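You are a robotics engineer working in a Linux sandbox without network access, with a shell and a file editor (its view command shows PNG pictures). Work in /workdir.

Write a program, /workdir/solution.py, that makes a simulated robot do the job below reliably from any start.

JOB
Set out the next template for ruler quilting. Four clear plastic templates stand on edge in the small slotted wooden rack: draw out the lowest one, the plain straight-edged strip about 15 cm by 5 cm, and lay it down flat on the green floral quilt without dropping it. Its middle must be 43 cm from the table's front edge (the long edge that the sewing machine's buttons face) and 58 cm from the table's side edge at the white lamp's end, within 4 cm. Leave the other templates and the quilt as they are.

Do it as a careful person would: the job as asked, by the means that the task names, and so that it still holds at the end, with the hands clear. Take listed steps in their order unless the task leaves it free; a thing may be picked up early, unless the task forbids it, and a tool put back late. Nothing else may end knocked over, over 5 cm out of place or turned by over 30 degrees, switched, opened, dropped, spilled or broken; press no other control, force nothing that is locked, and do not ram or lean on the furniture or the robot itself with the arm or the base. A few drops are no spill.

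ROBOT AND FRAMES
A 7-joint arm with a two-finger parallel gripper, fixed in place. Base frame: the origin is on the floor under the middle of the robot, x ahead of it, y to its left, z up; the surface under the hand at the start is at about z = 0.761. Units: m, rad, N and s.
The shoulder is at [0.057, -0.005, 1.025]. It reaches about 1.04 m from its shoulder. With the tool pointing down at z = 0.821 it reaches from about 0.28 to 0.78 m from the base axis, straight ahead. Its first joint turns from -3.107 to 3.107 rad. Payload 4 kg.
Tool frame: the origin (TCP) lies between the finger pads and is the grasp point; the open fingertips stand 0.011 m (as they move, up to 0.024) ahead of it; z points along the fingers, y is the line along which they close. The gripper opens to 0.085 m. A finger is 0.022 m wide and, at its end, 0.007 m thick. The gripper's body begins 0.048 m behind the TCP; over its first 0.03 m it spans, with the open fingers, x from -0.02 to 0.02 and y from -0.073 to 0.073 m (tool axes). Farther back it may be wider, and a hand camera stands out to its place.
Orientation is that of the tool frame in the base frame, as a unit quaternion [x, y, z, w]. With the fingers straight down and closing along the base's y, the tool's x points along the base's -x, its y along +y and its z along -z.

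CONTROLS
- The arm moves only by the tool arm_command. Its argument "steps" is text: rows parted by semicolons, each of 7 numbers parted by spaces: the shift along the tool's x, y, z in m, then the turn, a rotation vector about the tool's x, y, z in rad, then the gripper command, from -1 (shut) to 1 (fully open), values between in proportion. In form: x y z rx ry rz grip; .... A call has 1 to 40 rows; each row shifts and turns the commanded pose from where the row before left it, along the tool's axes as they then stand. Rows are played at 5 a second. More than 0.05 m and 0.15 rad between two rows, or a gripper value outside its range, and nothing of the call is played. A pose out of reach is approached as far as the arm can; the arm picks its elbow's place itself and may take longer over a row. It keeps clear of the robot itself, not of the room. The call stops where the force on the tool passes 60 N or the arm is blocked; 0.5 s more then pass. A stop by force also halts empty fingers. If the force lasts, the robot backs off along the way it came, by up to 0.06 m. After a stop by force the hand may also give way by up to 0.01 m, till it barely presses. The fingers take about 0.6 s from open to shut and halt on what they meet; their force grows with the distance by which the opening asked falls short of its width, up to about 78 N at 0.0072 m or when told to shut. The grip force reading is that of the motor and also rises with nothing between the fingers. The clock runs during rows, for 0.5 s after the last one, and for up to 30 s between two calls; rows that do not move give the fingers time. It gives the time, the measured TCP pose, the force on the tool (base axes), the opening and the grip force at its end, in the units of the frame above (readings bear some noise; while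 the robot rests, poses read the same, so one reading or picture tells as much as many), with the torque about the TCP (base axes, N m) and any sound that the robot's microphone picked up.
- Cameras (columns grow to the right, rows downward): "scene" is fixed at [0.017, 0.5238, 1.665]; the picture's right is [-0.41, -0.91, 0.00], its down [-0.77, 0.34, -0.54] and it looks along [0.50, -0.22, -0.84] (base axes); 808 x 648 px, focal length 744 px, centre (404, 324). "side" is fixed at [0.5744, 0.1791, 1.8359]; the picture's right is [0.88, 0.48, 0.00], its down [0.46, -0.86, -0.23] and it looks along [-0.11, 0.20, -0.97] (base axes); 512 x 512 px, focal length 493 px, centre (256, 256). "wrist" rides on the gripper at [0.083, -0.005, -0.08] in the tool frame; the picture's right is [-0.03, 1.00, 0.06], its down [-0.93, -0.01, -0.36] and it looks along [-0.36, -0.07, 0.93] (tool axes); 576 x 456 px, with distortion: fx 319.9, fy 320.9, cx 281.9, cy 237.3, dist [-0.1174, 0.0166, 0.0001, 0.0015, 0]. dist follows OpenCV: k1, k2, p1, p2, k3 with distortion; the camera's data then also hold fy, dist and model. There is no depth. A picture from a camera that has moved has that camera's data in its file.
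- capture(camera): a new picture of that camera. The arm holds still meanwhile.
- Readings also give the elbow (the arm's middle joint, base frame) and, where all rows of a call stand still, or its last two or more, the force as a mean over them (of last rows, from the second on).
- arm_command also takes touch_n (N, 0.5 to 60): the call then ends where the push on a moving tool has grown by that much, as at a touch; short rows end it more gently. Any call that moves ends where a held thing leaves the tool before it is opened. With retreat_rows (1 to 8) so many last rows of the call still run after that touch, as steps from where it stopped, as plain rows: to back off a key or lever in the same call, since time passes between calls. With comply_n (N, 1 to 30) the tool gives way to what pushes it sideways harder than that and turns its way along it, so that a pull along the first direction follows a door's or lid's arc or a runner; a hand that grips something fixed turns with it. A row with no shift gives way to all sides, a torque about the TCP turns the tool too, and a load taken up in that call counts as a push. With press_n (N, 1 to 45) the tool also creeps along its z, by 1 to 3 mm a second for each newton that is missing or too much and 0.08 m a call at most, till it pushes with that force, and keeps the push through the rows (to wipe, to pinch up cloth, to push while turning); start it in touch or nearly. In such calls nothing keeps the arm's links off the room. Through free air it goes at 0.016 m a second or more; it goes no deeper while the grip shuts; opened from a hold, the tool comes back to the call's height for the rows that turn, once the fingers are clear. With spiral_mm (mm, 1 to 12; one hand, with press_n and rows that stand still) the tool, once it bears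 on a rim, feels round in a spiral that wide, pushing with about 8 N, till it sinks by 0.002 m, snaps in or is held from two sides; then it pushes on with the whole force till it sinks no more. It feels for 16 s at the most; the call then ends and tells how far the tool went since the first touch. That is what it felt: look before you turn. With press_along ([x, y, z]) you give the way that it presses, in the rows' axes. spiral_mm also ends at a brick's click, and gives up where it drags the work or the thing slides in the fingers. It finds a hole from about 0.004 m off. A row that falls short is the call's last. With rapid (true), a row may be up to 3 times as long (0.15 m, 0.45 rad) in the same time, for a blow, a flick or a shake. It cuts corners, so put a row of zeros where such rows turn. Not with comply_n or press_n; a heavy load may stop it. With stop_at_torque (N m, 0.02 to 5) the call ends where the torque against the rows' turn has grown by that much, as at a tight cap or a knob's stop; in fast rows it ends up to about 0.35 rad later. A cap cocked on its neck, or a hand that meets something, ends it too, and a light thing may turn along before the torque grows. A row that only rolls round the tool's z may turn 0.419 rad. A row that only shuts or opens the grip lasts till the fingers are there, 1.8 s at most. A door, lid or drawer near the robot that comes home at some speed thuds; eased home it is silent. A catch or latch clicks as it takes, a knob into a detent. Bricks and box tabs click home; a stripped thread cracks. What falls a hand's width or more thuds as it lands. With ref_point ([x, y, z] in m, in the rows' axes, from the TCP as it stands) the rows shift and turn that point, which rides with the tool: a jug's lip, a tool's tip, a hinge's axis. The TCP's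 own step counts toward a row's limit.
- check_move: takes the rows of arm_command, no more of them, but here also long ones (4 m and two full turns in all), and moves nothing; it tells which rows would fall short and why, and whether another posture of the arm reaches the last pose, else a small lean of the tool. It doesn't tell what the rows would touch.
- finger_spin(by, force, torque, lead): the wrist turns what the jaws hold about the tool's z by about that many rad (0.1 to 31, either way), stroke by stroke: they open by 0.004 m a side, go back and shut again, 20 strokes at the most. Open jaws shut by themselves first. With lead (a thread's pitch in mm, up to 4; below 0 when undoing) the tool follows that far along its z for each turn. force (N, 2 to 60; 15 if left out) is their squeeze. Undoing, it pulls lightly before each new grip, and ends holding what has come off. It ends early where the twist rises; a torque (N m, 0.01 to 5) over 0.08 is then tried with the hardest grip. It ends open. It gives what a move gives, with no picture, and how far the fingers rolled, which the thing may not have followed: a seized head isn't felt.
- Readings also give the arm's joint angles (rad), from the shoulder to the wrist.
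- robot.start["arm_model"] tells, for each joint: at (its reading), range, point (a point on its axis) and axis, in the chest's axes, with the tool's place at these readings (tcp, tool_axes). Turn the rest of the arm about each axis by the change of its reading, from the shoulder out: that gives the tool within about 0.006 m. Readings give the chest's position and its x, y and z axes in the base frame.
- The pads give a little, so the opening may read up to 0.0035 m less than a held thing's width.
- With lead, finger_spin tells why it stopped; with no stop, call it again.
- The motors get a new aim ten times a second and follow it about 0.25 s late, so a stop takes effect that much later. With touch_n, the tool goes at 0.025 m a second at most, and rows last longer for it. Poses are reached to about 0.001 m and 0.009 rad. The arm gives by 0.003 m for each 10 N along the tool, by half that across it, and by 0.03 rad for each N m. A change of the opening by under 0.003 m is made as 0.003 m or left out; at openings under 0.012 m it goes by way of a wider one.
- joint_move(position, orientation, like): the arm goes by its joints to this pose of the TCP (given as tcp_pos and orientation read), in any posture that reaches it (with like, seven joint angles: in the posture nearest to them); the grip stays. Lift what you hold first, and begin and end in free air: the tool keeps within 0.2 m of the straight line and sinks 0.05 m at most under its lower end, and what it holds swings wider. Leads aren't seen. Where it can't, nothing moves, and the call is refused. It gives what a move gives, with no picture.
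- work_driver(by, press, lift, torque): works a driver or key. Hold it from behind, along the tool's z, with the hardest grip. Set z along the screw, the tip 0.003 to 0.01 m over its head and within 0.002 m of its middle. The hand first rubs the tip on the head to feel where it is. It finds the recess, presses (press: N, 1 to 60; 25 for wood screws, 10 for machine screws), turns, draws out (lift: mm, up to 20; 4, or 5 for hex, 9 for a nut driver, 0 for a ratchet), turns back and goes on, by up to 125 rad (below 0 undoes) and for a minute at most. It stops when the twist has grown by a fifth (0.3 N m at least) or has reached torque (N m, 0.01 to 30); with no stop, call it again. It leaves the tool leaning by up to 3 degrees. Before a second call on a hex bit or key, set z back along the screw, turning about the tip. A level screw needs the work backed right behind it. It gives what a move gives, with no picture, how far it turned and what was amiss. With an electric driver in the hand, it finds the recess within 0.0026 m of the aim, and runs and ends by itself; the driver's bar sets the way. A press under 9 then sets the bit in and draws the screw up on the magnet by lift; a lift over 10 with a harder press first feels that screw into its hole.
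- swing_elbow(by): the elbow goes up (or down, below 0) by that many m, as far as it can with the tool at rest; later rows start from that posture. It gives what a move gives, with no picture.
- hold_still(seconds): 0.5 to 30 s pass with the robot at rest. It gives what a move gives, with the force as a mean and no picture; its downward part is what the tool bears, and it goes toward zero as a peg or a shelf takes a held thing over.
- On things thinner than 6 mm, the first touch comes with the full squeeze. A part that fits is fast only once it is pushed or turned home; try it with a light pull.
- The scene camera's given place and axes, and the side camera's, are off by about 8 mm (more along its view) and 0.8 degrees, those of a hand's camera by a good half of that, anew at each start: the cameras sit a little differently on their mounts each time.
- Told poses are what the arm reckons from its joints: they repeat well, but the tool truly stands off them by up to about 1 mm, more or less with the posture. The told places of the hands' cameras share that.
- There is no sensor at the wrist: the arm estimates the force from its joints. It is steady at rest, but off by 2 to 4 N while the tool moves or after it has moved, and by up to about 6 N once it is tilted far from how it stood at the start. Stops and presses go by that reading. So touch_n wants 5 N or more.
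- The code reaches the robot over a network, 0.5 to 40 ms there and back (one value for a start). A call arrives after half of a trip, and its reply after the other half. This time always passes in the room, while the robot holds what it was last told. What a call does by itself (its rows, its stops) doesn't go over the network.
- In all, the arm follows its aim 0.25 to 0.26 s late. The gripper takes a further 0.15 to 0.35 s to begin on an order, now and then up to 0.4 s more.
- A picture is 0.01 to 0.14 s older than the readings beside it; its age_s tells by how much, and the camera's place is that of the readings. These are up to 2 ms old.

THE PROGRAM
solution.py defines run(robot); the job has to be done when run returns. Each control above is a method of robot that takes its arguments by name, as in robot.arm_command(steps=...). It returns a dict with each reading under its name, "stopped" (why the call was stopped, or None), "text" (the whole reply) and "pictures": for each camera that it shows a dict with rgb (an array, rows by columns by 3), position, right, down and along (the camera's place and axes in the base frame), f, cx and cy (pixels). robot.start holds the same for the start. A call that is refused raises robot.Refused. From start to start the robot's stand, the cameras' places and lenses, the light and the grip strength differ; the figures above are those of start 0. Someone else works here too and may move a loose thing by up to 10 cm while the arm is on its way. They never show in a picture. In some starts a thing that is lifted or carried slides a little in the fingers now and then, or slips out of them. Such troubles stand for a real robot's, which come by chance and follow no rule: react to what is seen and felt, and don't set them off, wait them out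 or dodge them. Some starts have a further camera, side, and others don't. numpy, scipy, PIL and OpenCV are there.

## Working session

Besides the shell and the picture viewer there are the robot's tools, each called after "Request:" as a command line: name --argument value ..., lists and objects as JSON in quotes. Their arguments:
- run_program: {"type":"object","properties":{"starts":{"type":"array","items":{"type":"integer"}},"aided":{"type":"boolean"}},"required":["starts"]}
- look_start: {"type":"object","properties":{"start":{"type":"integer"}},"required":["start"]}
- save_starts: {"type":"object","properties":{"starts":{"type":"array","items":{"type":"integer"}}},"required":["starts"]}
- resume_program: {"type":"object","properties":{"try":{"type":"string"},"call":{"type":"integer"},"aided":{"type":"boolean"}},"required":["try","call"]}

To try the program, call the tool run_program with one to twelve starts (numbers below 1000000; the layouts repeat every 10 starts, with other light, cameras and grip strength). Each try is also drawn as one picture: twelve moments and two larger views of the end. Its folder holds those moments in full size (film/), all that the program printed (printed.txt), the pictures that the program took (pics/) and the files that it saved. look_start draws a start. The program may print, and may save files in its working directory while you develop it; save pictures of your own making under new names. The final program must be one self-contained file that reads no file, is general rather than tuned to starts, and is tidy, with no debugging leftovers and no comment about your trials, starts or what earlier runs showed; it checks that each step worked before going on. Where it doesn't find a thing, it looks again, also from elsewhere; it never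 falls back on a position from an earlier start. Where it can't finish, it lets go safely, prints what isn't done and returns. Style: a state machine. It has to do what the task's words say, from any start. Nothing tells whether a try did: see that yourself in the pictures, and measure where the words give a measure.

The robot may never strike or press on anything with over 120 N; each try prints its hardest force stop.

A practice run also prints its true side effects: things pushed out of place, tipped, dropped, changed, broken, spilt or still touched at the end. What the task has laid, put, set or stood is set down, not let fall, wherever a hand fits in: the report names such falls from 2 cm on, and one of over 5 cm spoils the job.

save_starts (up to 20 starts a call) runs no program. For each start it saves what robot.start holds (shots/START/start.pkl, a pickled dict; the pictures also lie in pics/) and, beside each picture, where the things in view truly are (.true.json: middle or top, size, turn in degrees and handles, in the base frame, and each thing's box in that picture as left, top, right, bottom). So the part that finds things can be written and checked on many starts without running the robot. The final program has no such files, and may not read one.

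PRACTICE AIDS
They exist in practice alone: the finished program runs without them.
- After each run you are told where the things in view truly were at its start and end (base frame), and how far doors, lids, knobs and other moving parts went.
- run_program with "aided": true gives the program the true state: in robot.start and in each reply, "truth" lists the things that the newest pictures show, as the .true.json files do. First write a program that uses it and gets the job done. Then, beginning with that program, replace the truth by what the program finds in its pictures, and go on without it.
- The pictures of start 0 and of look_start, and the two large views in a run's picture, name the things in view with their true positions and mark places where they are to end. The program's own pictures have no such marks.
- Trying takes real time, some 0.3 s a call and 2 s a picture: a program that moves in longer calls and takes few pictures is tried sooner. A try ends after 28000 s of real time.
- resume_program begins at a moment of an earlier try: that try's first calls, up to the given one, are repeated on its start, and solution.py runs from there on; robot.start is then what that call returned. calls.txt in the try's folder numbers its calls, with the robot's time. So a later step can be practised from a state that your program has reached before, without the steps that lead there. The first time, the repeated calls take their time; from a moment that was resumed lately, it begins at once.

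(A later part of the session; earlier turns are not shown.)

View /workdir/runs/002_start1/pics/000_scene.png

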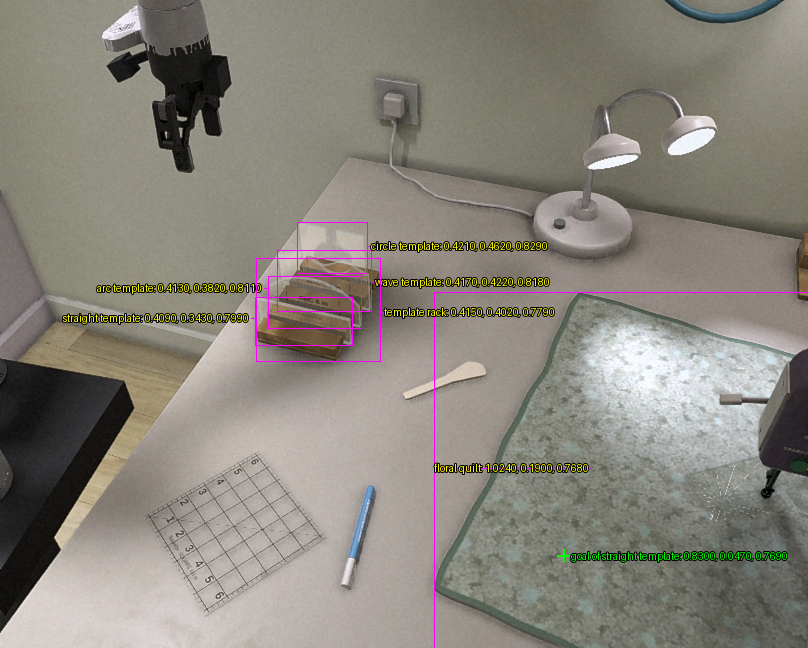

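```bash
cd /workdir; python3 -c "
import pickle,numpy as np
from scipy.spatial.transform import Rotation as Ro
np.set_printoptions(precision=3,suppress=True)
for i in range(20):
    s=pickle.load(open(f'shots/{i}/start.pkl','rb'));p=s['pictures']['wrist'];R=Ro.from_quat(s['orientation']).as_matrix()
    print(i,R.T@(p['position']-s['tcp_pos']),R.T@p['along'],R.T@p['right'],p['f'],p['cx'],p['cy'],p['dist'][:2],p['model'],np.array(s['joint angles']))
"
cat > dev/exp1.py <<'E'
import numpy as np, pickle, time
from scipy.spatial.transform import Rotation as Rot
def rz(a): return Rot.from_rotvec([0,0,a]).as_matrix()
def ry(a): return Rot.from_rotvec([0,a,0]).as_matrix()
def rx(a): return Rot.from_rotvec([a,0,0]).as_matrix()
DOWN=np.diag([-1.,1,-1]); UP=np.array([0,0,1.])
class Arm:
    def __init__(s,robot):
        s.robot=robot; s.r=robot.start; s.gap=0.085; s.log=[]
        p=s.r['pictures']['wrist']
        s.cp=s.R.T@(p['position']-s.p); s.cR=s.R.T@np.array([p['right'],p['down'],p['along']]).T
    @property
    def p(s): return np.array(s.r['tcp_pos'])
    @property
    def R(s): return Rot.from_quat(s.r['orientation']).as_matrix()
    def move(s,p,R,gap=None,step=0.03,turn=0.1,n=1,**kw):
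        p0,R0=s.p,s.R; g0=s.gap
        if gap is not None: s.gap=gap
        w=Rot.from_matrix(R0.T@R).as_rotvec()
        n=int(min(40,np.ceil(max(n,np.linalg.norm(p-p0)/step,np.linalg.norm(w)/turn))))
        rows=[]
        for k in range(n):
            Rk=R0@Rot.from_rotvec(w*k/n).as_matrix()
            g=g0+(s.gap-g0)*(k+1)/n
            rows.append(' '.join('%.6f'%v for v in [*(Rk.T@(p-p0)/n),*(w/n),np.clip(g/0.0425-1,-1,1)]))
        t=time.time()
        s.r=s.robot.arm_command(steps='; '.join(rows),**kw)
        print('move',np.round(p,4),'err',np.round(s.p-p,4),round(Rot.from_matrix(s.R.T@R).magnitude(),4),s.r['stopped'],s.r['force'],s.r['finger_gap'],s.r['finger_force'],s.r['joint angles'],list(s.r.get('pictures',{})),round(time.time()-t,2))
    def snap(s,name,cams=('wrist',)):
        s.r=s.robot.hold_still(seconds=0.5)
        for c in cams:
            r=s.robot.capture(camera=c); s.log.append((name,r))
        return r
    def view(s,name,target,dist,yaw,pitch=0,roll=0):
        C=rz(yaw)@rx(roll)@ry(-pitch)@np.array([[0,1,0],[1,0,0],[0,0,-1.]])
        R=C@s.cR.T; R=Rot.from_matrix(R).as_matrix()
        s.move(np.array(target)-dist*C[:,2]-R@s.cp,R); return s.snap(name)
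def things(r):
    t=r['truth']; t=t['things'] if isinstance(t,dict) else t
    return {x['name']:x for x in t}
def run(robot):
    a=Arm(robot)
    try: go(a,robot)
    finally: pickle.dump(a.log,open('log.pkl','wb'))
def go(a,robot):
    T=things(robot.start); print(T.keys())
    st=T['straight template']; c=np.array(st['centre']); yaw=np.radians((st['yaw']+90)%180-90)
    q=np.array(T['floral quilt']['own_corners']); e=q[1]-q[0]; qa=np.arctan2(e[1],e[0])
    goal=q[0]+rz(qa+0.0158)@np.array([0.129,0.1,0]); print(goal)
    d=np.radians
    for az in (-25,10,45):
        r=a.view('survey%d'%az,rz(d(az))@np.array([0.40,0,0.76]),0.48,0)
    print(r['text'], r.keys())
    a.view('q0',goal,0.33,0,d(35))
    a.view('q1',goal,0.33,d(-90),d(20),0) if False else None
    a.view('q2',goal+[-0.08,0,0],0.30,d(-60),d(25),d(20))
    rc=c+rz(yaw)@np.array([0,0.06,0])
    a.view('r0',rc,0.30,yaw,d(10))
    a.view('r1',rc,0.28,yaw,d(10),d(25))
    a.view('r2',rc,0.28,yaw,d(10),d(-20))
    a.view('r3',rc,0.30,yaw+d(-90),d(10))
    R=rz(yaw)@DOWN
    top=c+[0,0,0.025]
    a.move(top+[0,0,0.12],R,gap=0.018)
    a.move(top+[0,0,0.06],R); a.snap('hover',('wrist','scene'))
    a.move(top+[0,0,0.024-0.018],R,step=0.005,touch_n=6); r=a.snap('down',('wrist','scene')); print(things(r))
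    a.move(a.p,a.R,gap=0); r=a.snap('grip',('wrist',)); print(things(r)['straight template'])
    a.move(a.p+[0,0,0.04],R,step=0.005); r=a.snap('lift',('wrist','scene')); print(things(r)['straight template'])
    a.move(a.p+rz(yaw)@np.array([0.02,-0.14,0.0]),R)
    az=np.arctan2(goal[1],goal[0]-0.057); f=rz(az)[:,0]
    Rl=rz(az)@ry(-d(45))@rz(d(-90))@DOWN
    edge=goal+f*0.025
    p=edge-Rl[:,2]*(0.024+0.032)
    a.move(p+[0,0,0.03],Rl,turn=0.06); r=a.snap('over',('wrist','scene')); print(things(r)['straight template'])
    a.move(p+[0,0,-0.005],Rl,step=0.002,touch_n=5); print(a.r['text']); r=a.snap('touch',('wrist','scene')); print(things(r)['straight template'])
    a.move(a.p+[0,0,0.001],Rl)
    a.move(a.p,Rl,gap=0.03,n=8); r=a.snap('open',('wrist','scene')); print(things(r)['straight template'])
    a.move(a.p-f*0.01-UP*0.005,Rl,step=0.002); r=a.snap('back1'); print(things(r)['straight template'])
    a.move(a.p-f*0.01,Rl,step=0.002); r=a.snap('back2'); print(things(r)['straight template'])
    a.move(a.p-f*0.02,Rl,step=0.002); r=a.snap('back3',('wrist','scene')); print(things(r)['straight template'])
    a.move(a.p-f*0.03+UP*0.08,Rl)
    a.gap=0.085
    a.view('end',goal,0.25,az,d(30))
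    a.view('end2',goal,0.22,az,d(40),d(20))
E
cp dev/exp1.py solution.py
```

```text
0 [ 0.083 -0.004 -0.079] [-0.359 -0.066  0.931] [-0.034  0.998  0.058] 319.9 281.9 237.3 [-0.117  0.017] radial [-0.51   0.429 -1.127  1.557  0.394  1.403  2.496]
1 [ 0.084  0.006 -0.08 ] [-0.459 -0.055  0.887] [-0.058  0.998  0.031] 321.2 294.7 228.7 [-0.065  0.032] radial [ 0.97   0.274 -0.047  1.44   0.012  1.426  2.126]
2 [ 0.073  0.004 -0.076] [-0.467  0.004  0.884] [0.025 1.    0.009] 313.0 294.5 235.9 [-0.1    0.027] radial [ 0.759  0.246 -0.037  1.597  0.01   1.3    2.344]
3 [ 0.076 -0.005 -0.079] [-0.432  0.021  0.901] [-0.054  0.997 -0.049] 288.2 286.2 224.4 [-0.099  0.025] radial [ 0.63   0.243 -0.136  1.524  0.035  1.377  2.372]
4 [ 0.077 -0.006 -0.078] [-0.446  0.014  0.895] [-0.021  0.999 -0.026] 277.6 291.2 226.7 [-0.062  0.017] radial [ 0.773  0.253 -0.054  1.44   0.014  1.447  2.316]
5 [ 0.077  0.002 -0.078] [-0.484  0.046  0.874] [0.098 0.995 0.002] 297.4 287.1 226.9 [-0.068  0.013] radial [-0.463  0.513 -0.913  1.524  0.415  1.307  2.646]
6 [ 0.081  0.007 -0.077] [-0.392  0.06   0.918] [-0.048  0.995 -0.085] 317.7 272.5 223.8 [-0.098  0.018] radial [ 0.396  0.471 -0.288  1.309  0.131  1.379  2.463]
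7 [ 0.081  0.003 -0.079] [-0.453  0.028  0.891] [0.091 0.996 0.015] 303.0 300.6 228.5 [-0.097  0.018] radial [ 1.196  0.302  0.009  1.454 -0.002  1.384  1.953]
8 [ 0.079  0.002 -0.077] [-0.476 -0.028  0.879] [-0.027  0.999  0.017] 271.7 282.7 225.7 [-0.064  0.029] radial [-0.483  0.663 -1.164  1.37   0.604  1.487  2.498]
9 [ 0.079  0.003 -0.082] [-0.45   0.065  0.89 ] [ 0.111  0.994 -0.016] 305.2 294.6 241.7 [-0.062  0.042] radial [ 1.049  0.429 -0.003  1.445  0.002  1.265  2.089]
10 [ 0.08  -0.    -0.077] [-0.444 -0.009  0.896] [-0.026  1.    -0.003] 269.7 289.8 222.9 [-0.051  0.025] radial [ 1.145  0.305 -0.035  1.475  0.012  1.361  1.962]
11 [ 0.083  0.003 -0.078] [-0.361  0.073  0.93 ] [-0.034  0.995 -0.091] 345.4 293.6 223.3 [-0.128  0.03 ] radial [-0.778  0.674 -1.602  1.473  0.677  1.665  2.386]
12 [ 0.075 -0.005 -0.077] [-0.451 -0.053  0.891] [-0.01   0.999  0.054] 288.3 288.3 218.9 [-0.124  0.041] radial [ 0.592  0.463 -0.103  1.299  0.047  1.384  2.449]
13 [ 0.079 -0.003 -0.08 ] [-0.393  0.065  0.917] [ 0.113  0.993 -0.022] 374.1 280.9 215.6 [-0.112  0.014] radial [ 1.094  0.286 -0.038  1.395  0.01   1.461  2.009]
14 [ 0.082 -0.004 -0.078] [-0.458 -0.038  0.888] [-0.052  0.999  0.016] 322.8 300.9 219.7 [-0.103  0.031] radial [-0.578  0.41  -1.143  1.47   0.374  1.497  2.581]
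15 [ 0.08  -0.003 -0.076] [-0.383  0.023  0.923] [ 0.048  0.999 -0.005] 323.1 283.5 240.5 [-0.077  0.025] radial [-0.504  0.616 -0.913  1.41   0.489  1.351  2.717]
16 [ 0.08  -0.004 -0.08 ] [-0.395  0.039  0.918] [ 0.091  0.996 -0.003] 301.7 287.8 230.4 [-0.082  0.028] radial [ 0.04   0.288 -0.602  1.511  0.164  1.393  2.489]
17 [ 0.078 -0.005 -0.077] [-0.36  -0.028  0.932] [0.014 0.999 0.035] 357.5 278.3 220.9 [-0.113  0.022] radial [ 0.881  0.264 -0.052  1.422  0.014  1.456  2.206]
18 [ 0.082 -0.001 -0.081] [-0.467 -0.024  0.884] [-0.064  0.998 -0.006] 263.8 290.0 225.4 [-0.058  0.026] radial [-0.045  0.216  0.335  1.494 -0.07   1.443 -2.759]
19 [ 0.078 -0.002 -0.082] [-0.38  -0.033  0.924] [-0.077  0.997  0.004] 329.9 294.2 237.1 [-0.064  0.003] radial [ 0.258  0.262 -0.456  1.424  0.115  1.482  2.431]
```

Request:
run_program --starts '[1]' --aided true

```text
start 1: the program ran to its end; ended at 93 s after 74 calls; force stops 0; side effects: none; picture: runs/003_start1/film.png
truly, at the start (base frame, m): straight template middle [0.409, 0.343, 0.799], turned 174.0 degrees; floral quilt middle [1.024, 0.19, 0.768], its own corners [[0.683, -0.023, 0.769], [1.237, -0.15, 0.769], [1.364, 0.403, 0.769], [0.811, 0.53, 0.769]], 100% lying open; arc template middle [0.413, 0.382, 0.811], turned -6.0 degrees; wave template middle [0.417, 0.422, 0.818], turned -6.0 degrees; circle template middle [0.421, 0.462, 0.829], turned -6.0 degrees; template rack middle [0.415, 0.402, 0.779], turned -6.0 degrees
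truly, at the end (base frame, m): straight template middle [0.832, 0.049, 0.773], turned 94.0 degrees; floral quilt middle [1.024, 0.19, 0.768], its own corners [[0.683, -0.023, 0.769], [1.237, -0.15, 0.769], [1.364, 0.403, 0.769], [0.811, 0.53, 0.769]], 100% lying open; marker cap middle [0.583, -0.027, 0.77], turned 2.0 degrees; fabric marker middle [0.581, 0.029, 0.771], turned 2.0 degrees; start-stop button middle [1.066, 0.156, 0.886], slid to -0.0 (shut 0.0, open 0.003); tension dial middle [1.07, 0.148, 0.954], turned to 0.0 degrees (shut -40.0, open 40.0); presser foot lever middle [1.025, 0.243, 0.886], turned to -0.0 degrees (shut 0.0, open 50.0); needle bar middle [1.067, 0.194, 0.829], slid to -0.0 (shut -0.001, open 0.033); seam creaser middle [0.635, 0.296, 0.768], turned 41.0 degrees; ruler foot middle [1.068, 0.208, 0.824], slid to -0.0 (shut 0.0, open 0.011); curl template middle [1.073, 0.209, 0.773], turned 118.0 degrees; square ruler middle [0.428, 0.003, 0.767], turned -39.0 degrees
truly, parts that move: tension dial turns from -40 (shut) to 40 (open) degrees: 0 at the start, 0 to 0 on the way, 0 at the end; start-stop button slides from 0 (shut) to 3 (open) mm: -0 at the start, -0 to -0 on the way, -0 at the end; presser foot lever turns from 0 (shut) to 50 (open) degrees: -0 at the start, -0 to -0 on the way, -0 at the end; needle bar slides from -1 (shut) to 33 (open) mm: -0 at the start, -0 to -0 on the way, -0 at the end; ruler foot slides from 0 (shut) to 11 (open) mm: -0 at the start, -0 to -0 on the way, -0 at the end; daylight lamp button slides from 0 (shut) to 3 (open) mm: -0 at the start, -0 to -0 on the way, -0 at the end
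e: [0.1, 2.0, 1.9]
wrist_torque: [-0.42, -0.03, -0.26]
finger_gap: 0.006
finger_force: 89.9
joint angles: [0.01, 0.944, -0.089, 1.522, -0.407, -0.129, 2.025]
elbow: [0.401, -0.0021, 1.2721]
joints allow a turn about the tool's z of: [6.283, -4.538]
chest position: [-0.0001, -0.0001, 1.025]
chest axes: [[1.0, 0.0, 0.0], [0.0, 1.0, 0.0], [0.0, 0.0, 1.0]]
stopped in row 18: the force on the tool changed by as much as was asked; the commanded pose now lies on the row's line, as far along as the tool got
{'name': 'straight template', 'centre': [0.837, 0.049, 0.789], 'size': [0.152, 0.05, 0.006], 'yaw': 93.0, 'tilt': 45, 'foot_top_z': [0.769, 0.808]}
move [0.8156 0.0487 0.8115] err [-0.0013 -0.0007 -0.0008] 0.0008 None [-0.3, 1.2, 2.8] 0.006 89.3 [0.016, 0.942, -0.079, 1.522, -0.41, -0.117, 2.023] [] 3.99
move [0.8143 0.048  0.8107] err [ 0.0009  0.0006 -0.0003] 0.0054 None [1.1, 1.9, -0.8] 0.0304 0.4 [0.012, 0.944, -0.084, 1.517, -0.403, -0.11, 2.025] [] 17.71
{'name': 'straight template', 'centre': [0.834, 0.049, 0.784], 'size': [0.152, 0.05, 0.006], 'yaw': 94.0, 'tilt': 28, 'foot_top_z': [0.77, 0.798]}
move [0.8052 0.0481 0.8054] err [-0.0005 -0.0009 -0.0001] 0.003 None [2.3, 1.4, -1.2] 0.0304 0.6 [0.005, 0.939, -0.096, 1.559, -0.398, -0.15, 2.018] [] 13.49
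{'name': 'straight template', 'centre': [0.832, 0.049, 0.778], 'size': [0.152, 0.05, 0.006], 'yaw': 94.0, 'tilt': 13, 'foot_top_z': [0.769, 0.787]}
move [0.7949 0.0466 0.8055] err [-0.0003 -0.0003  0.0005] 0.003 None [2.5, 1.1, -0.1] 0.0304 0.0 [-0.005, 0.925, -0.113, 1.599, -0.386, -0.178, 2.012] [] 11.61
{'name': 'straight template', 'centre': [0.832, 0.049, 0.773], 'size': [0.152, 0.05, 0.006], 'yaw': 94.0, 'tilt': 0, 'foot_top_z': [0.77, 0.776]}
move [0.7747 0.0451 0.806 ] err [0.0005 0.0007 0.0002] 0.005 None [3.2, 1.6, -0.7] 0.0304 0.1 [-0.033, 0.901, -0.15, 1.672, -0.354, -0.229, 2.004] [] 17.22
{'name': 'straight template', 'centre': [0.832, 0.049, 0.773], 'size': [0.152, 0.05, 0.006], 'yaw': 94.0, 'tilt': 0, 'foot_top_z': [0.77, 0.776]}
move [0.7453 0.044  0.8859] err [-0.0001 -0.      0.0001] 0.0051 None [2.1, 1.6, 0.1] 0.0304 0.0 [0.014, 0.696, -0.075, 1.765, -0.377, -0.117, 1.97] [] 1.58
move [0.7923 0.0468 0.9088] err [-0.0034  0.     -0.002 ] 0.0493 None [0.8, 1.1, -2.1] 0.0852 0.1 [0.065, 1.285, 0.915, 0.038, 2.19, -1.768, 0.035] [] 3.98
move [0.7902 0.0096 0.871 ] err [-0.0003  0.0009 -0.0009] 0.007 None [-0.2, 1.3, -1.3] 0.0852 0.0 [0.059, 1.14, 0.754, 0.737, 2.014, -1.426, 0.574] [] 1.14
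```

```bash
cd /workdir; ls runs/003_start1 runs/003_start1/pics; cut -c1-900 runs/003_start1/printed.txt | head -50
```

```text
runs/003_start1:
calls.txt
film
film.png
log.pkl
pics
printed.txt
solution.py

runs/003_start1/pics:
000_scene.json
000_scene.png
000_side.json
000_side.png
000_wrist.json
000_wrist.png
004_wrist.json
004_wrist.png
007_wrist.json
007_wrist.png
011_wrist.json
011_wrist.png
015_wrist.json
015_wrist.png
018_wrist.json
018_wrist.png
022_wrist.json
022_wrist.png
025_wrist.json
025_wrist.png
029_wrist.json
029_wrist.png
033_wrist.json
033_wrist.png
038_wrist.json
038_wrist.png
039_scene.json
039_scene.png
042_wrist.json
042_wrist.png
043_scene.json
043_scene.png
046_wrist.json
046_wrist.png
050_wrist.json
050_wrist.png
051_scene.json
051_scene.png
056_wrist.json
056_wrist.png
057_scene.json
057_scene.png
061_wrist.json
061_wrist.png
062_scene.json
062_scene.png
066_wrist.json
066_wrist.png
067_scene.json
067_scene.png
070_wrist.json
070_wrist.png
074_wrist.json
074_wrist.png
077_wrist.json
077_wrist.png
078_scene.json
078_scene.png
083_wrist.json
083_wrist.png
086_wrist.json
086_wrist.png
dict_keys(['straight template', 'floral quilt', 'arc template', 'wave template', 'circle template', 'template rack'])
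[0.82997993 0.04797817 0.769     ]
move [ 0.3998 -0.1679  1.1299] err [-0.0117  0.0504 -0.006 ] 0.0545 None [0.4, 0.5, -0.1] 0.0852 0.0 [-0.812, 0.56, -1.016, 1.187, 0.386, 2.049, 3.061] [] 2.42
move [0.4312 0.0706 1.1299] err [-0.0045 -0.0177 -0.0002] 0.0169 None [3.1, 0.6, 1.2] 0.0852 0.1 [-0.122, 0.504, -0.386, 1.061, 0.04, 2.049, 2.941] [] 1.24
move [0.3201 0.284  1.1299] err [-0.0011  0.0007  0.0011] 0.0026 None [1.3, -0.2, 1.3] 0.0852 0.1 [0.314, 0.469, -0.503, 1.145, -0.15, 1.894, 2.363] [] 1.18
taken dict_keys(['stopped', 'text', 'taken', 'truth', 'pictures'])
move [0.7344 0.0491 0.9705] err [ 0.0001 -0.0007  0.0005] 0.0021 None [-0.7, 1.9, 0.8] 0.0852 0.0 [-0.056, 0.897, -0.351, 0.747, 0.264, 1.396, 3.023] [] 2.22
move [0.6721 0.0566 0.9459] err [ 0.0006 -0.0002  0.0006] 0.0035 None [1.1, 1.5, -1.5] 0.0852 0.0 [-0.175, 0.62, -0.251, 1.419, -0.108, 0.808, 2.21] [] 1.45
move [0.4191 0.4034 0.9924] err [0.0001 0.0005 0.0001] 0.0021 None [2.1, 1.3, -0.5] 0.0852 0.2 [0.515, 0.78, -0.449, 0.977, 0.042, 1.588, 2.22] [] 1.93
move [0.4149 0.3299 0.957 ] err [-0.0001 -0.0005  0.0004] 0.0085 None [-0.2, 0.3, 1.0] 0.0852 0.0 [-0.021, 0.614, -0.677, 1.616, -0.218, 0.997, 2.724] [] 0.83
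move [0.4288 0.4621 0.9619] err [-0.0026 -0.0143 -0.0012] 0.0749 None [0.6, 0.4, 1.0] 0.0852 0.1 [0.803, 1.119, -0.152, 0.339, 0.005, 2.054, 2.154] [] 1.15
move [0.416  0.3988 0.9924] err [ 0.0005 -0.0001 -0.0006] 0.0051 None [0.8, 2.4, -1.2] 0.0852 0.1 [0.768, 0.405, 0.047, 1.576, -0.255, 0.922, 0.925] [] 1.99
move [0.409 0.343 0.944] err [-0.0002  0.     -0.0004] 0.0063 None [1.3, 0.7, 1.3] 0.018 0.0 [0.654, 0.525, -0.194, 1.506, 0.113, 1.121, 2.166] [] 2.41
move [0.409 0.343 0.884] err [-0.0001  0.0002  0.0001] 0.0031 None [0.8, 1.0, 1.1] 0.018 0.1 [0.648, 0.6, -0.195, 1.593, 0.131, 0.962, 2.149] [] 0.57
move [0.409 0.343 0.83 ] err [-0.0009  0.     -0.0012] 0.0031 None [1.7, 1.3, 0.2] 0.018 0.0 [0.668, 0.679, -0.166, 1.656, 0.14, 0.817, 2.143] [] 1.46
{'straight template': {'name': 'straight template', 'centre': [0.409, 0.343, 0.799], 'size': [0.152, 0.05, 0.006], 'yaw': 174.0, 'tilt': 90, 'foot_top_z': [0.774, 0.824]}, 'floral quilt': {'name': 'floral quilt', 'centre': [1.024, 0.19, 0.768], 'corners': [[0.811, 0.53, 0.769], [0.683, -0.023, 0.769], [1.237, -0.15, 0.769], [1.364, 0.403, 0.769]], 'top_z': 0.77, 'own_corners': [[0.683, -0.023, 0.769], [1.237, -0.15, 0.769], [1.364, 0.403, 0.769], [0.811, 0.53, 0.769]], 'lies_open': 1.0}, 'arc template': {'name': 'arc template', 'centre': [0.413, 0.382, 0.811], 'size': [0.15, 0.075, 0.006], 'yaw': -6.0, 'tilt': 90, 'foot_top_z': [0.774, 0.849]}, 'template rack': {'name': 'template rack', 'centre': [0.415, 0.402, 0.779], 'size': [0.13, 0.19, 0.026], 'yaw': -6.0, 'tilt': 0, 'foot_top_z': [0.766, 0.792]}, 'wave template': {'name': 'wave template', 'centre': [0.417, 0.422, 0.818], 'size': [0.
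move [0.4084 0.3433 0.8299] err [ 0.      0.     -0.0001] 0.0 None [1.8, 1.2, 0.2] 0.006 89.9 [0.667, 0.679, -0.166, 1.656, 0.14, 0.819, 2.142] [] 1.23
{'name': 'straight template', 'centre': [0.409, 0.343, 0.799], 'size': [0.152, 0.05, 0.006], 'yaw': 174.0, 'tilt': 90, 'foot_top_z': [0.774, 0.824]}
move [0.4084 0.3433 0.8698] err [ 0.0001 -0.0002 -0.0005] 0.0047 None [0.4, 1.3, -1.1] 0.006 89.9 [0.654, 0.618, -0.187, 1.616, 0.131, 0.92, 2.149] [] 2.77
{'name': 'straight template', 'centre': [0.409, 0.343, 0.838], 'size': [0.152, 0.05, 0.006], 'yaw': 174.0, 'tilt': 90, 'foot_top_z': [0.813, 0.863]}
move [0.4136 0.2017 0.8688] err [-0.0001 -0.0003  0.0008] 0.006 None [0.1, 2.9, -0.5] 0.006 90.4 [0.38, 0.469, -0.188, 1.895, 0.127, 0.791, 2.398] [] 1.64
move [0.8154 0.0471 0.8386] err [0.0009 0.0008 0.0004] 0.0053 None [1.7, 2.0, -2.4] 0.006 89.7 [0.044, 0.89, -0.031, 1.513, -0.342, -0.054, 1.927] [] 6.06
{'name': 'straight template', 'centre': [0.838, 0.049, 0.817], 'size': [0.152, 0.05, 0.006], 'yaw': 93.0, 'tilt': 45, 'foot_top_z': [0.797, 0.837]}
move [0.8154 0.0471 0.8036] err [0.0002 0.0011 0.0068] 0.0064 stopped in row 18: the force on the tool changed by as much as was asked; the commanded pose now lies on the row's line, as far along as the tool got [0.1, 2.0, 1.9] 0.006 89.9 [0.01, 0.944, -0.089, 1.522, -0.407, -0.129, 2.025] [] 17.82
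time: 64.1
tcp_pos: [0.8156, 0.0482, 0.8104]
orientation: [0.632, 0.672, 0.281, 0.264]
force: [0.1, 2.0, 1.9]
wrist_torque: [-0.42, -0.03, -0.26]
finger_gap: 0.006
finger_force: 89.9
joint angles: [0.01, 0.944, -0.089, 1.522, -0.407, -0.129, 2.025]
elbow: [0.401, -0.0021, 1.2721]
joints allow a turn about the tool's z of: [6.283, -4.538]
chest position: [-0.0001, -0.0001, 1.025]
chest axes: [[1.0, 0.0, 0.0], [0.0, 1.0, 0.0], [0.0, 0.0, 1.0]]
stopped in row 18: the force on the tool changed by as much as was asked; the commanded pose now lies on the row's line, as far along as the tool got
{'name': 'straight template', 'centre': [0.837, 0.049, 0.789], 'size': [0.152, 0.05, 0.006], 'yaw': 93.0, 'tilt': 45, 'foot_top_z': [0.769, 0.808]}
move [0.8156 0.0487 0.8115] err [-0.0013 -0.0007 -0.0008] 0.0008 None [-0.3, 1.2, 2.8] 0.006 89.3 [0.016, 0.942, -0.079, 1.522, -0.41, -0.117, 2.023] [] 3.99
move [0.8143 0.048  0.8107] err [ 0.0009  0.0006 -0.0003] 0.0054 None [1.1, 1.9, -0.8] 0.0304 0.4 [0.012, 0.944, -0.084, 1.517, -0.403, -0.11, 2.025] [] 17.71
{'name': 'straight template', 'centre': [0.834, 0.049, 0.784], 'size': [0.152, 0.05, 0.006], 'yaw': 94.0, 'tilt': 28, 'foot_top_z': [0.77, 0.798]}
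move [0.8052 0.0481 0.8054] err [-0.0005 -0.0009 -0.0001] 0.003 None [2.3, 1.4, -1.2] 0.0304 0.6 [0.005, 0.939, -0.096, 1.559, -0.398, -0.15, 2.018] [] 13.49
{'name': 'straight template', 'centre': [0.832, 0.049, 0.778], 'size': [0.152, 0.05, 0.006], 'yaw': 94.0, 'tilt': 13, 'foot_top_z': [0.769, 0.787]}
move [0.7949 0.0466 0.8055] err [-0.0003 -0.0003  0.0005] 0.003 None [2.5, 1.1, -0.1] 0.0304 0.0 [-0.005, 0.925, -0.113, 1.599, -0.386, -0.178, 2.012] [] 11.61
{'name': 'straight template', 'centre': [0.832, 0.049, 0.773], 'size': [0.152, 0.05, 0.006], 'yaw': 94.0, 'tilt': 0, 'foot_top_z': [0.77, 0.776]}
move [0.7747 0.0451 0.806 ] err [0.0005 0.0007 0.0002] 0.005 None [3.2, 1.6, -0.7] 0.0304 0.1 [-0.033, 0.901, -0.15, 1.672, -0.354, -0.229, 2.004] [] 17.22
{'name': 'straight template', 'centre': [0.832, 0.049, 0.773], 'size': [0.152, 0.05, 0.006], 'yaw': 94.0, 'tilt': 0, 'foot_top_z': [0.77, 0.776]}
move [0.7453 0.044  0.8859] err [-0.0001 -0.      0.0001] 0.0051 None [2.1, 1.6, 0.1] 0.0304 0.0 [0.014, 0.696, -0.075, 1.765, -0.377, -0.117, 1.97] [] 1.58
move [0.7923 0.0468 0.9088] err [-0.0034  0.     -0.002 ] 0.0493 None [0.8, 1.1, -2.1] 0.0852 0.1 [0.065, 1.285, 0.915, 0.038, 2.19, -1.768, 0.035] [] 3.98
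move [0.7902 0.0096 0.871 ] err [-0.0003  0.0009 -0.0009] 0.007 None [-0.2, 1.3, -1.3] 0.0852 0.0 [0.059, 1.14, 0.754, 0.737, 2.014, -1.426, 0.574] [] 1.14
```

View /workdir/runs/003_start1/film.png

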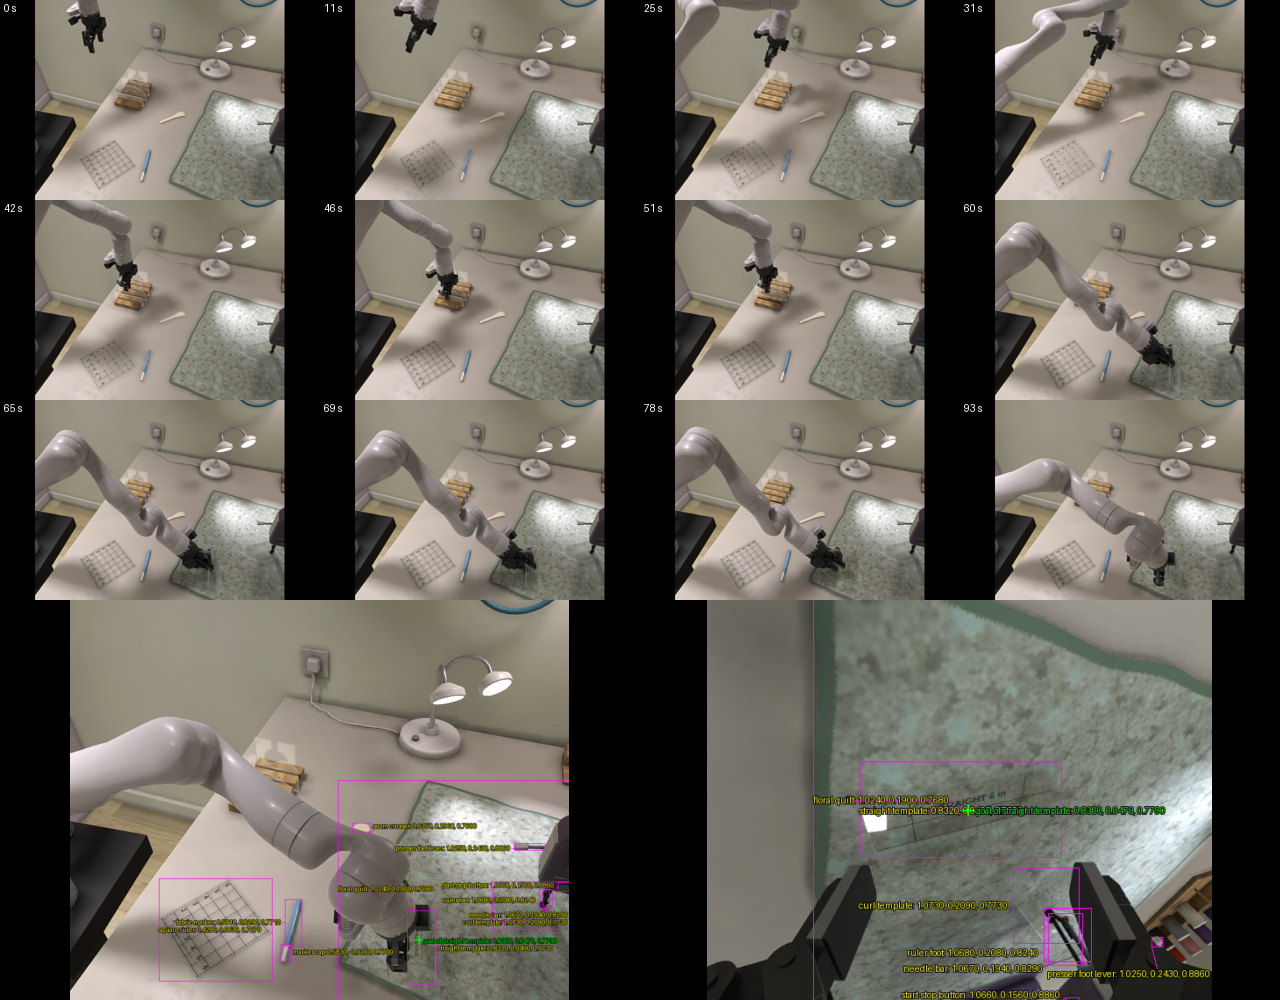

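```bash
cd /workdir; cat > dev/sheet.py <<'E'
import sys,glob,cv2,numpy as np
def sheet(ims,out,cols=3,w=576):
    ims=[cv2.resize(i,(w,int(w*ims[0].shape[0]/ims[0].shape[1])),interpolation=cv2.INTER_AREA if w<i.shape[1] else cv2.INTER_CUBIC) for i in ims]
    ims+=[ims[0]*0]*(-len(ims)%cols)
    cv2.imwrite(out,np.vstack([np.hstack(ims[k:k+cols]) for k in range(0,len(ims),cols)]))
if __name__=='__main__':
    ims=[]
    for f in sys.argv[4:]:
        im=cv2.imread(f); cv2.putText(im,f.split('/')[1][:14]+' '+f.split('/')[-1][:3],(5,25),0,0.8,(0,0,255),2); ims.append(im)
    sheet(ims,sys.argv[1],int(sys.argv[2]),int(sys.argv[3]))
E
python3 dev/sheet.py dev/a.png 3 576 $(ls runs/003_start1/pics/*wrist.png | sed -n 2,10p); python3 dev/sheet.py dev/b.png 3 576 runs/003_start1/pics/{038,042,046,050,056,066,077,083,086}_wrist.png
```

```text
(no output)
```

View /workdir/dev/a.png

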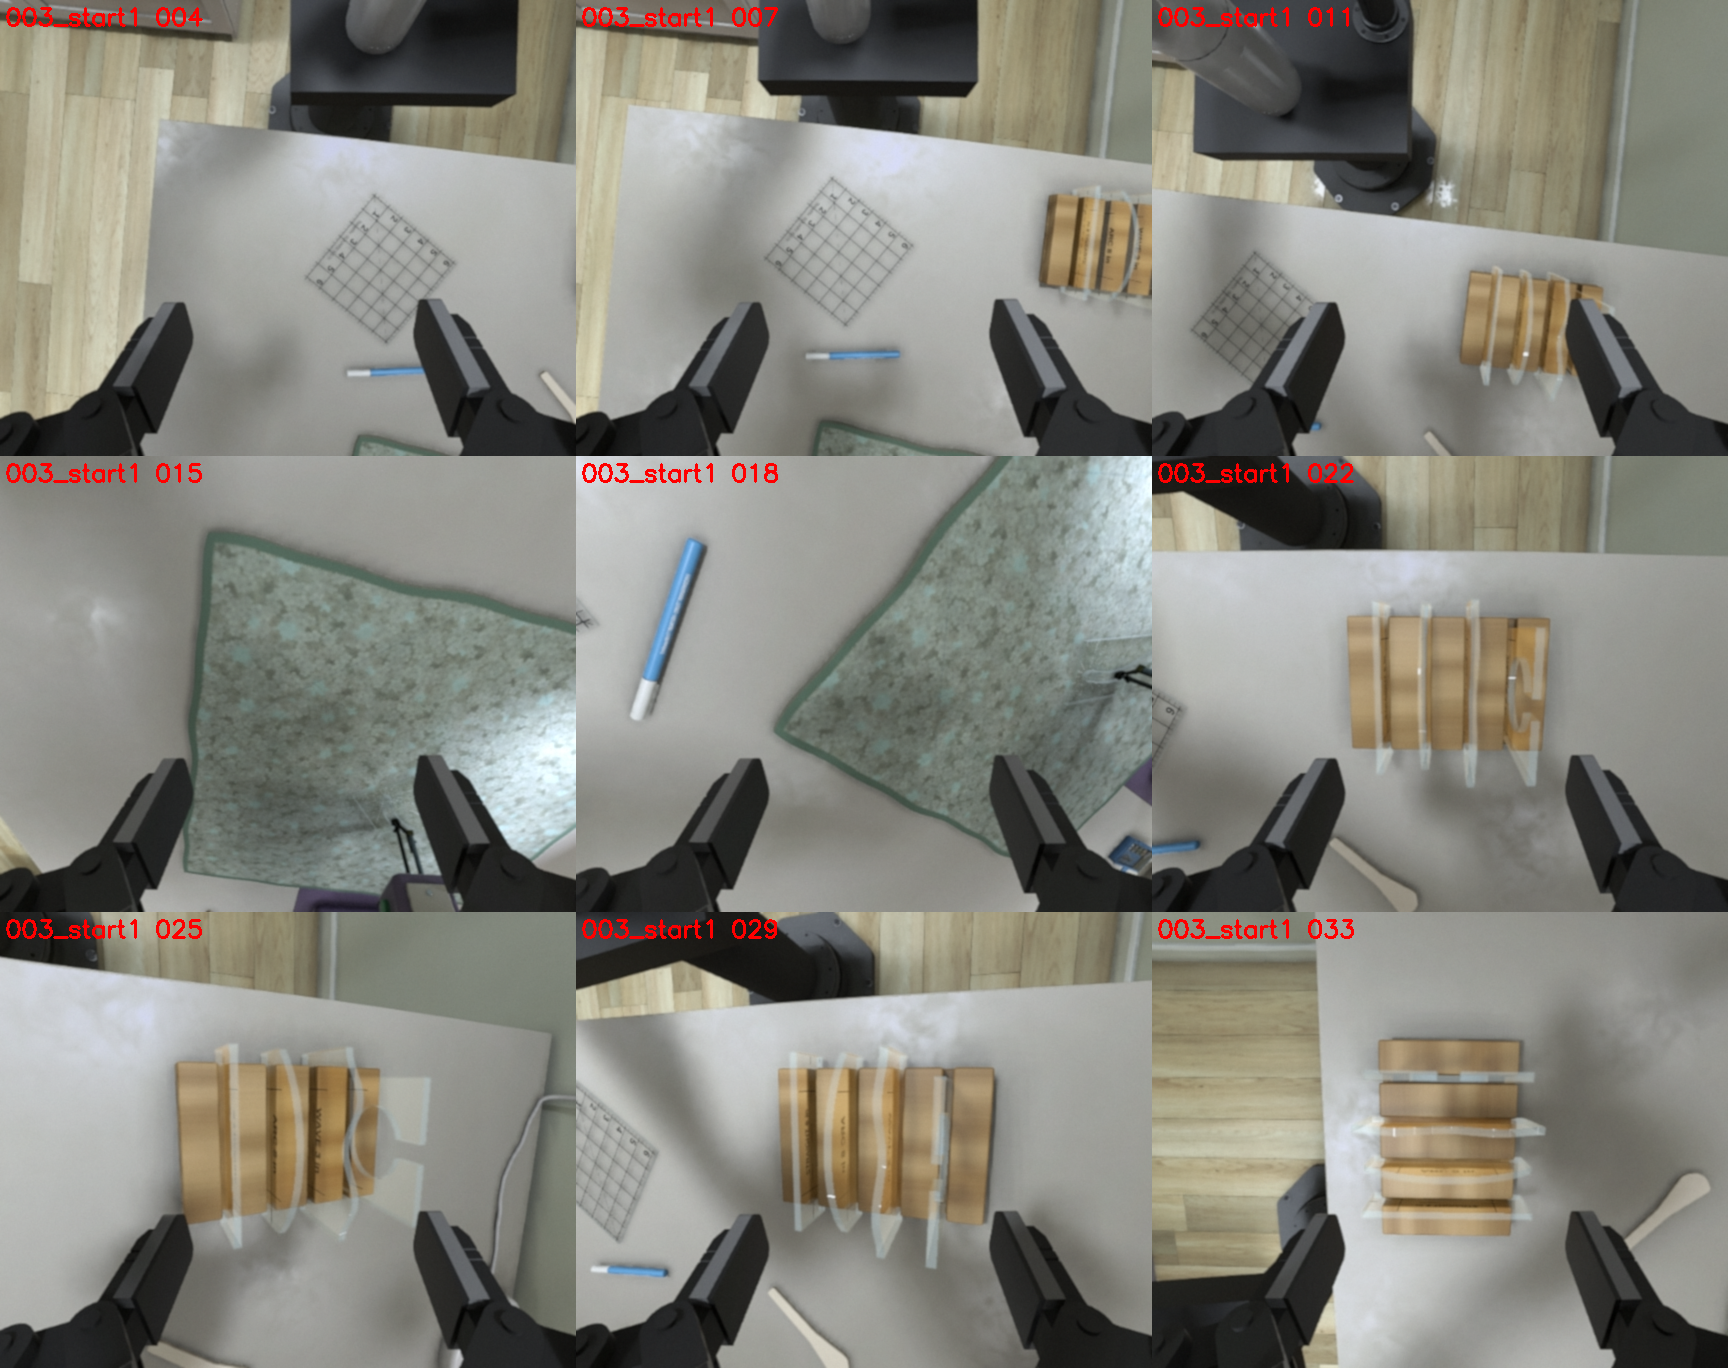

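View /workdir/dev/b.png

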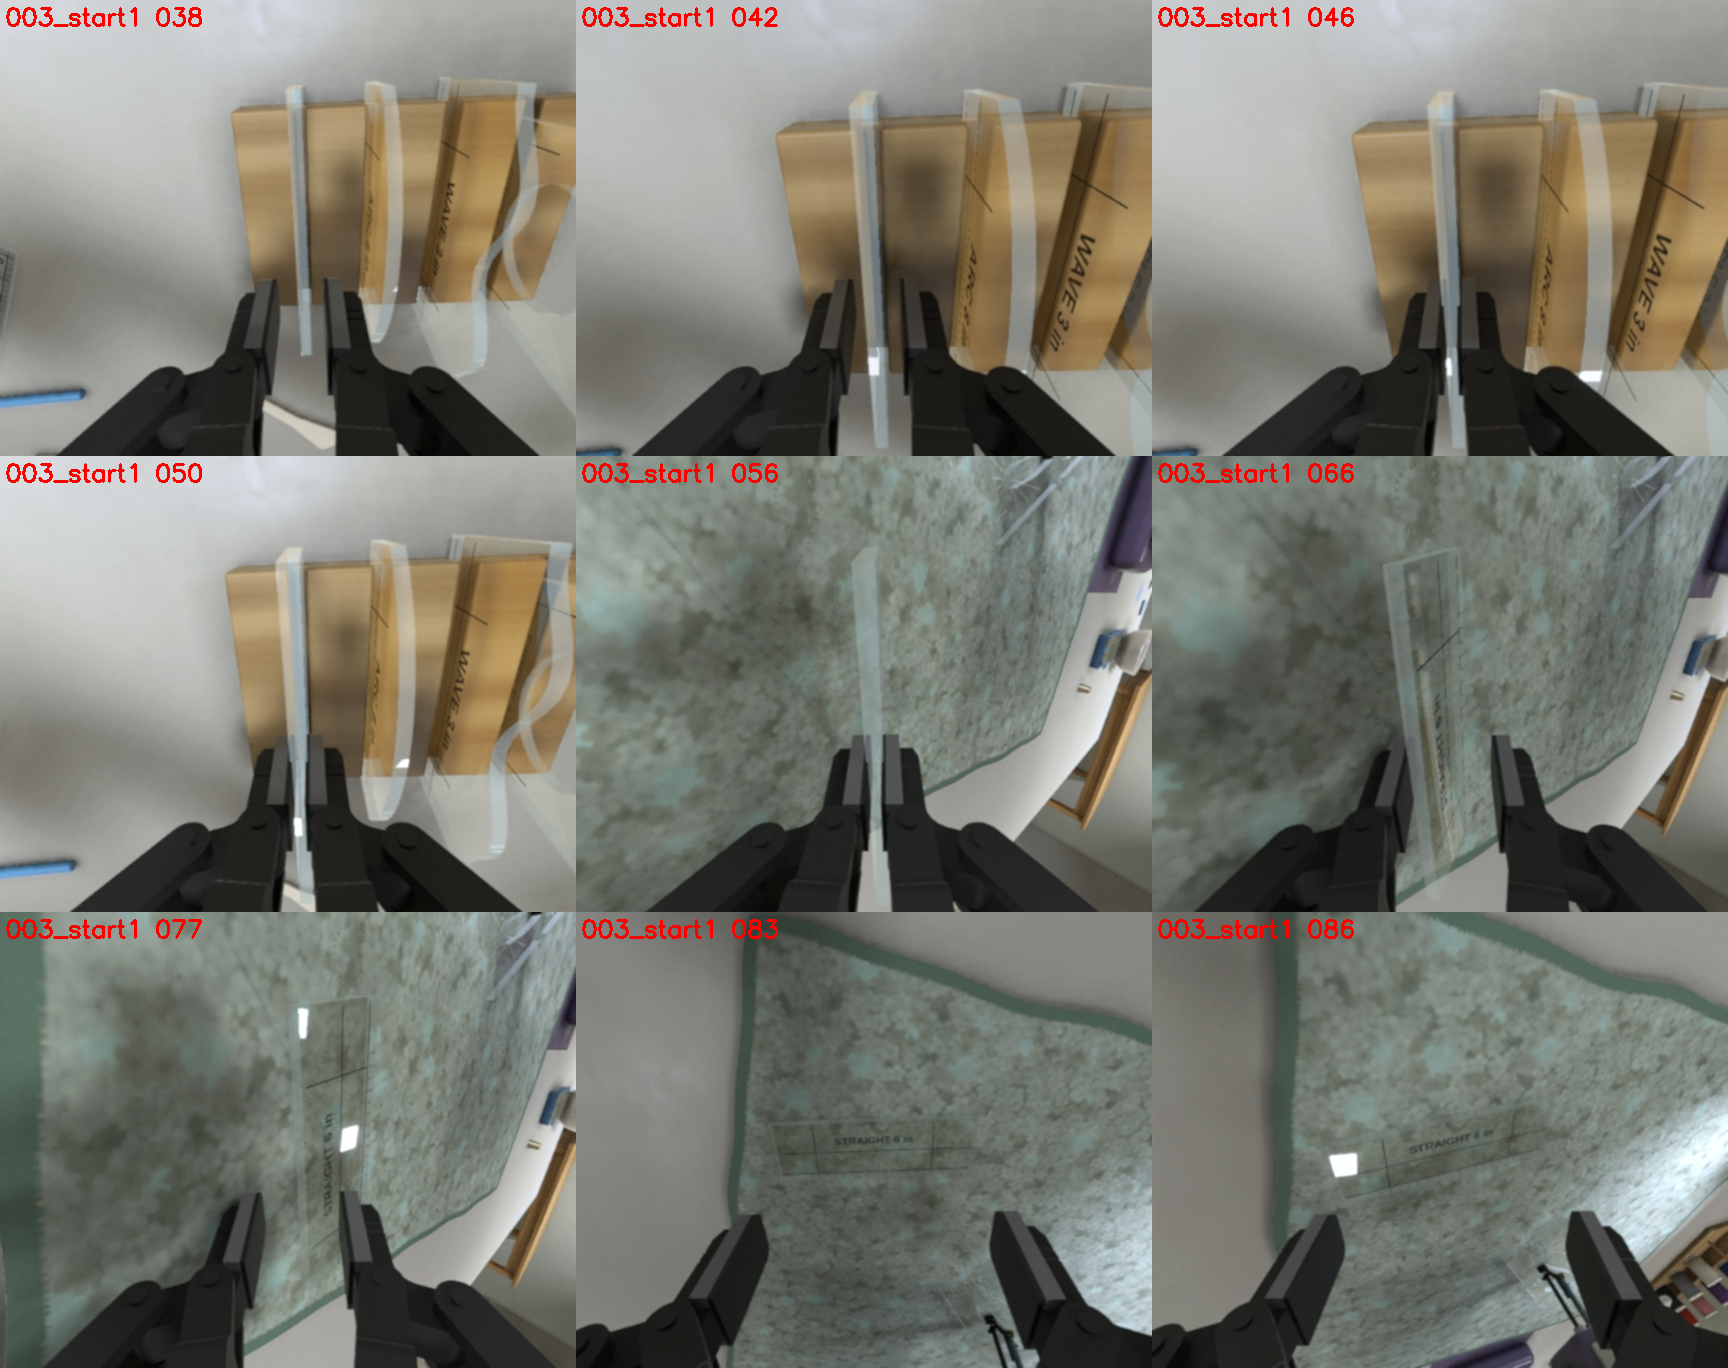

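```bash
cd /workdir; python3 - <<'E'
s=open('dev/exp1.py').read()
s=s[:s.index('def go(')]
s=s.replace("""        print('move',np.round(p,4),'err',np.round(s.p-p,4),round(Rot.from_matrix(s.R.T@R).magnitude(),4),s.r['stopped'],s.r['force'],s.r['finger_gap'],s.r['finger_force'],s.r['joint angles'],list(s.r.get('pictures',{})),round(time.time()-t,2))
""","""        st=things(s.r).get('straight template')
        print('t',s.r['time'],np.round(p,3),'err',round(np.linalg.norm(s.p-p),4),round(Rot.from_matrix(s.R.T@R).magnitude(),3),s.r['stopped'],s.r['force'],s.r['finger_gap'],np.round(s.r['joint angles'],1),st and (st['centre'],st['yaw'],st['tilt'],np.round(s.R.T@(st['centre']-s.p),3)),[(k,v) for k,v in s.r.items() if 'sound' in k or 'hear' in k],round(time.time()-t,1),file=s.out,flush=True)
        if s.r['stopped']: print(s.r['text'],file=s.out)
""").replace("s.log=[]","s.log=[]; s.out=open('moves.txt','w')").replace("s.log.append((name,r))","s.log.append((name,c,r['pictures'][c],s.p,s.R,things(r)))")
s+='''
def go(a,robot):
    d=np.radians
    def cam(name,pos,yaw,pitch,joint=False):
        C=rz(yaw)@ry(-pitch)@np.array([[0,1,0],[1,0,0],[0,0,-1.]])
        R=Rot.from_matrix(C@a.cR.T); p=pos-R.as_matrix()@a.cp
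        if joint: a.r=robot.joint_move(position=p.tolist(),orientation=R.as_quat().tolist(),like=[yaw,0.3,0,1.4,0,1.6,1.57])
        a.move(p,R.as_matrix()); return a.snap(name)
    T=things(robot.start)
    for k,az in enumerate((50,20,-10,-40)):
        r=cam('survey%d'%k,rz(d(az))@np.array([0.33,0,1.19]),d(az),d(14),k==0); T.update(things(r))
    st=T['straight template']; c=np.array(st['centre']); yaw=np.radians((st['yaw']+90)%180-90)
    q=np.array(T['floral quilt']['own_corners']); e=q[1]-q[0]; qa=np.arctan2(e[1],e[0])
    goal=q[0]+rz(qa+0.0158)@np.array([0.129,0.1,0]); print(goal)
    ty=qa+d(7); foot=goal-rz(ty)[:,1]*0.43
    a.view('foot',foot,0.40,np.arctan2(foot[1],foot[0]),d(35))
    az=np.arctan2(goal[1],goal[0])
    a.view('q0',goal,0.32,az-d(70),d(0),d(30))
    a.view('q1',goal,0.30,az+d(40),d(35),d(-15))
    a.view('q2',goal,0.30,az,d(35))
    rc=c+rz(yaw)@np.array([0,0.06,0])
    m=(c+goal)/2; a.view('mid',m,0.33,np.arctan2(m[1],m[0]),d(15))
    def upd():
        st=things(a.r).get('straight template') or T['straight template']; T['straight template']=st
        c=np.array(st['centre']); yaw=np.radians((st['yaw']+90)%180-90)
        return c,yaw,c+rz(yaw)@np.array([0,0.06,0])
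    a.view('r0',rc,0.28,yaw,d(12)); c,yaw,rc=upd()
    a.view('r1',rc,0.26,yaw,d(18),d(28)); c,yaw,rc=upd()
    a.view('r2',rc,0.26,yaw,d(22),d(-15)); c,yaw,rc=upd()
    for k in range(3):
        c0=c
        R=rz(yaw)@DOWN
        top=c+[0,0,0.025]
        a.move(top+[0,0,0.12],R,gap=0.018); a.snap('high')
        a.move(top+[0,0,0.045],R); a.snap('hover'); c,yaw,rc=upd()
        if np.linalg.norm(c-c0)<0.003: break
        print('MOVED',c-c0); a.move(top+[0,0,0.12],R)
    a.move(top+[0,0,0.024-0.020],R,step=0.005,touch_n=6); r=a.snap('down')
    a.move(a.p,a.R,gap=0); r=a.snap('grip')
    a.move(a.p+[0,0,0.035],R,step=0.005); r=a.snap('lift')
    a.move(a.p+rz(yaw)@np.array([0.02,-0.10,0.0]),R,step=0.015); a.snap('out')
    f=rz(az+d(45))[:,0]
    Rl=rz(az+d(45))@ry(-d(45))@rz(d(-90))@DOWN
    edge=goal+f*0.025
    p=edge-Rl[:,2]*(0.024+0.030)
    a.move(p+[0,0,0.025],Rl,turn=0.06,step=0.02); r=a.snap('over')
    if a.r['finger_gap']>0.003:
        a.move(p+[0,0,-0.005],Rl,step=0.004,touch_n=5)
        a.move(a.p+[0,0,0.001],Rl,gap=0.03,n=6)
        a.move(a.p-f*0.01-UP*0.004,Rl,step=0.003)
        a.move(a.p-f*0.02,Rl,step=0.004)
    else: print('LOST')
    a.move(a.p-f*0.03+UP*0.08,Rl)
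    a.gap=0.085
    a.view('end',goal,0.30,az,d(35))
    a.view('endmid',m,0.33,np.arctan2(m[1],m[0]),d(15))
'''
open('dev/exp2.py','w').write(s); open('solution.py','w').write(s)
E
```

```text
(no output)
```

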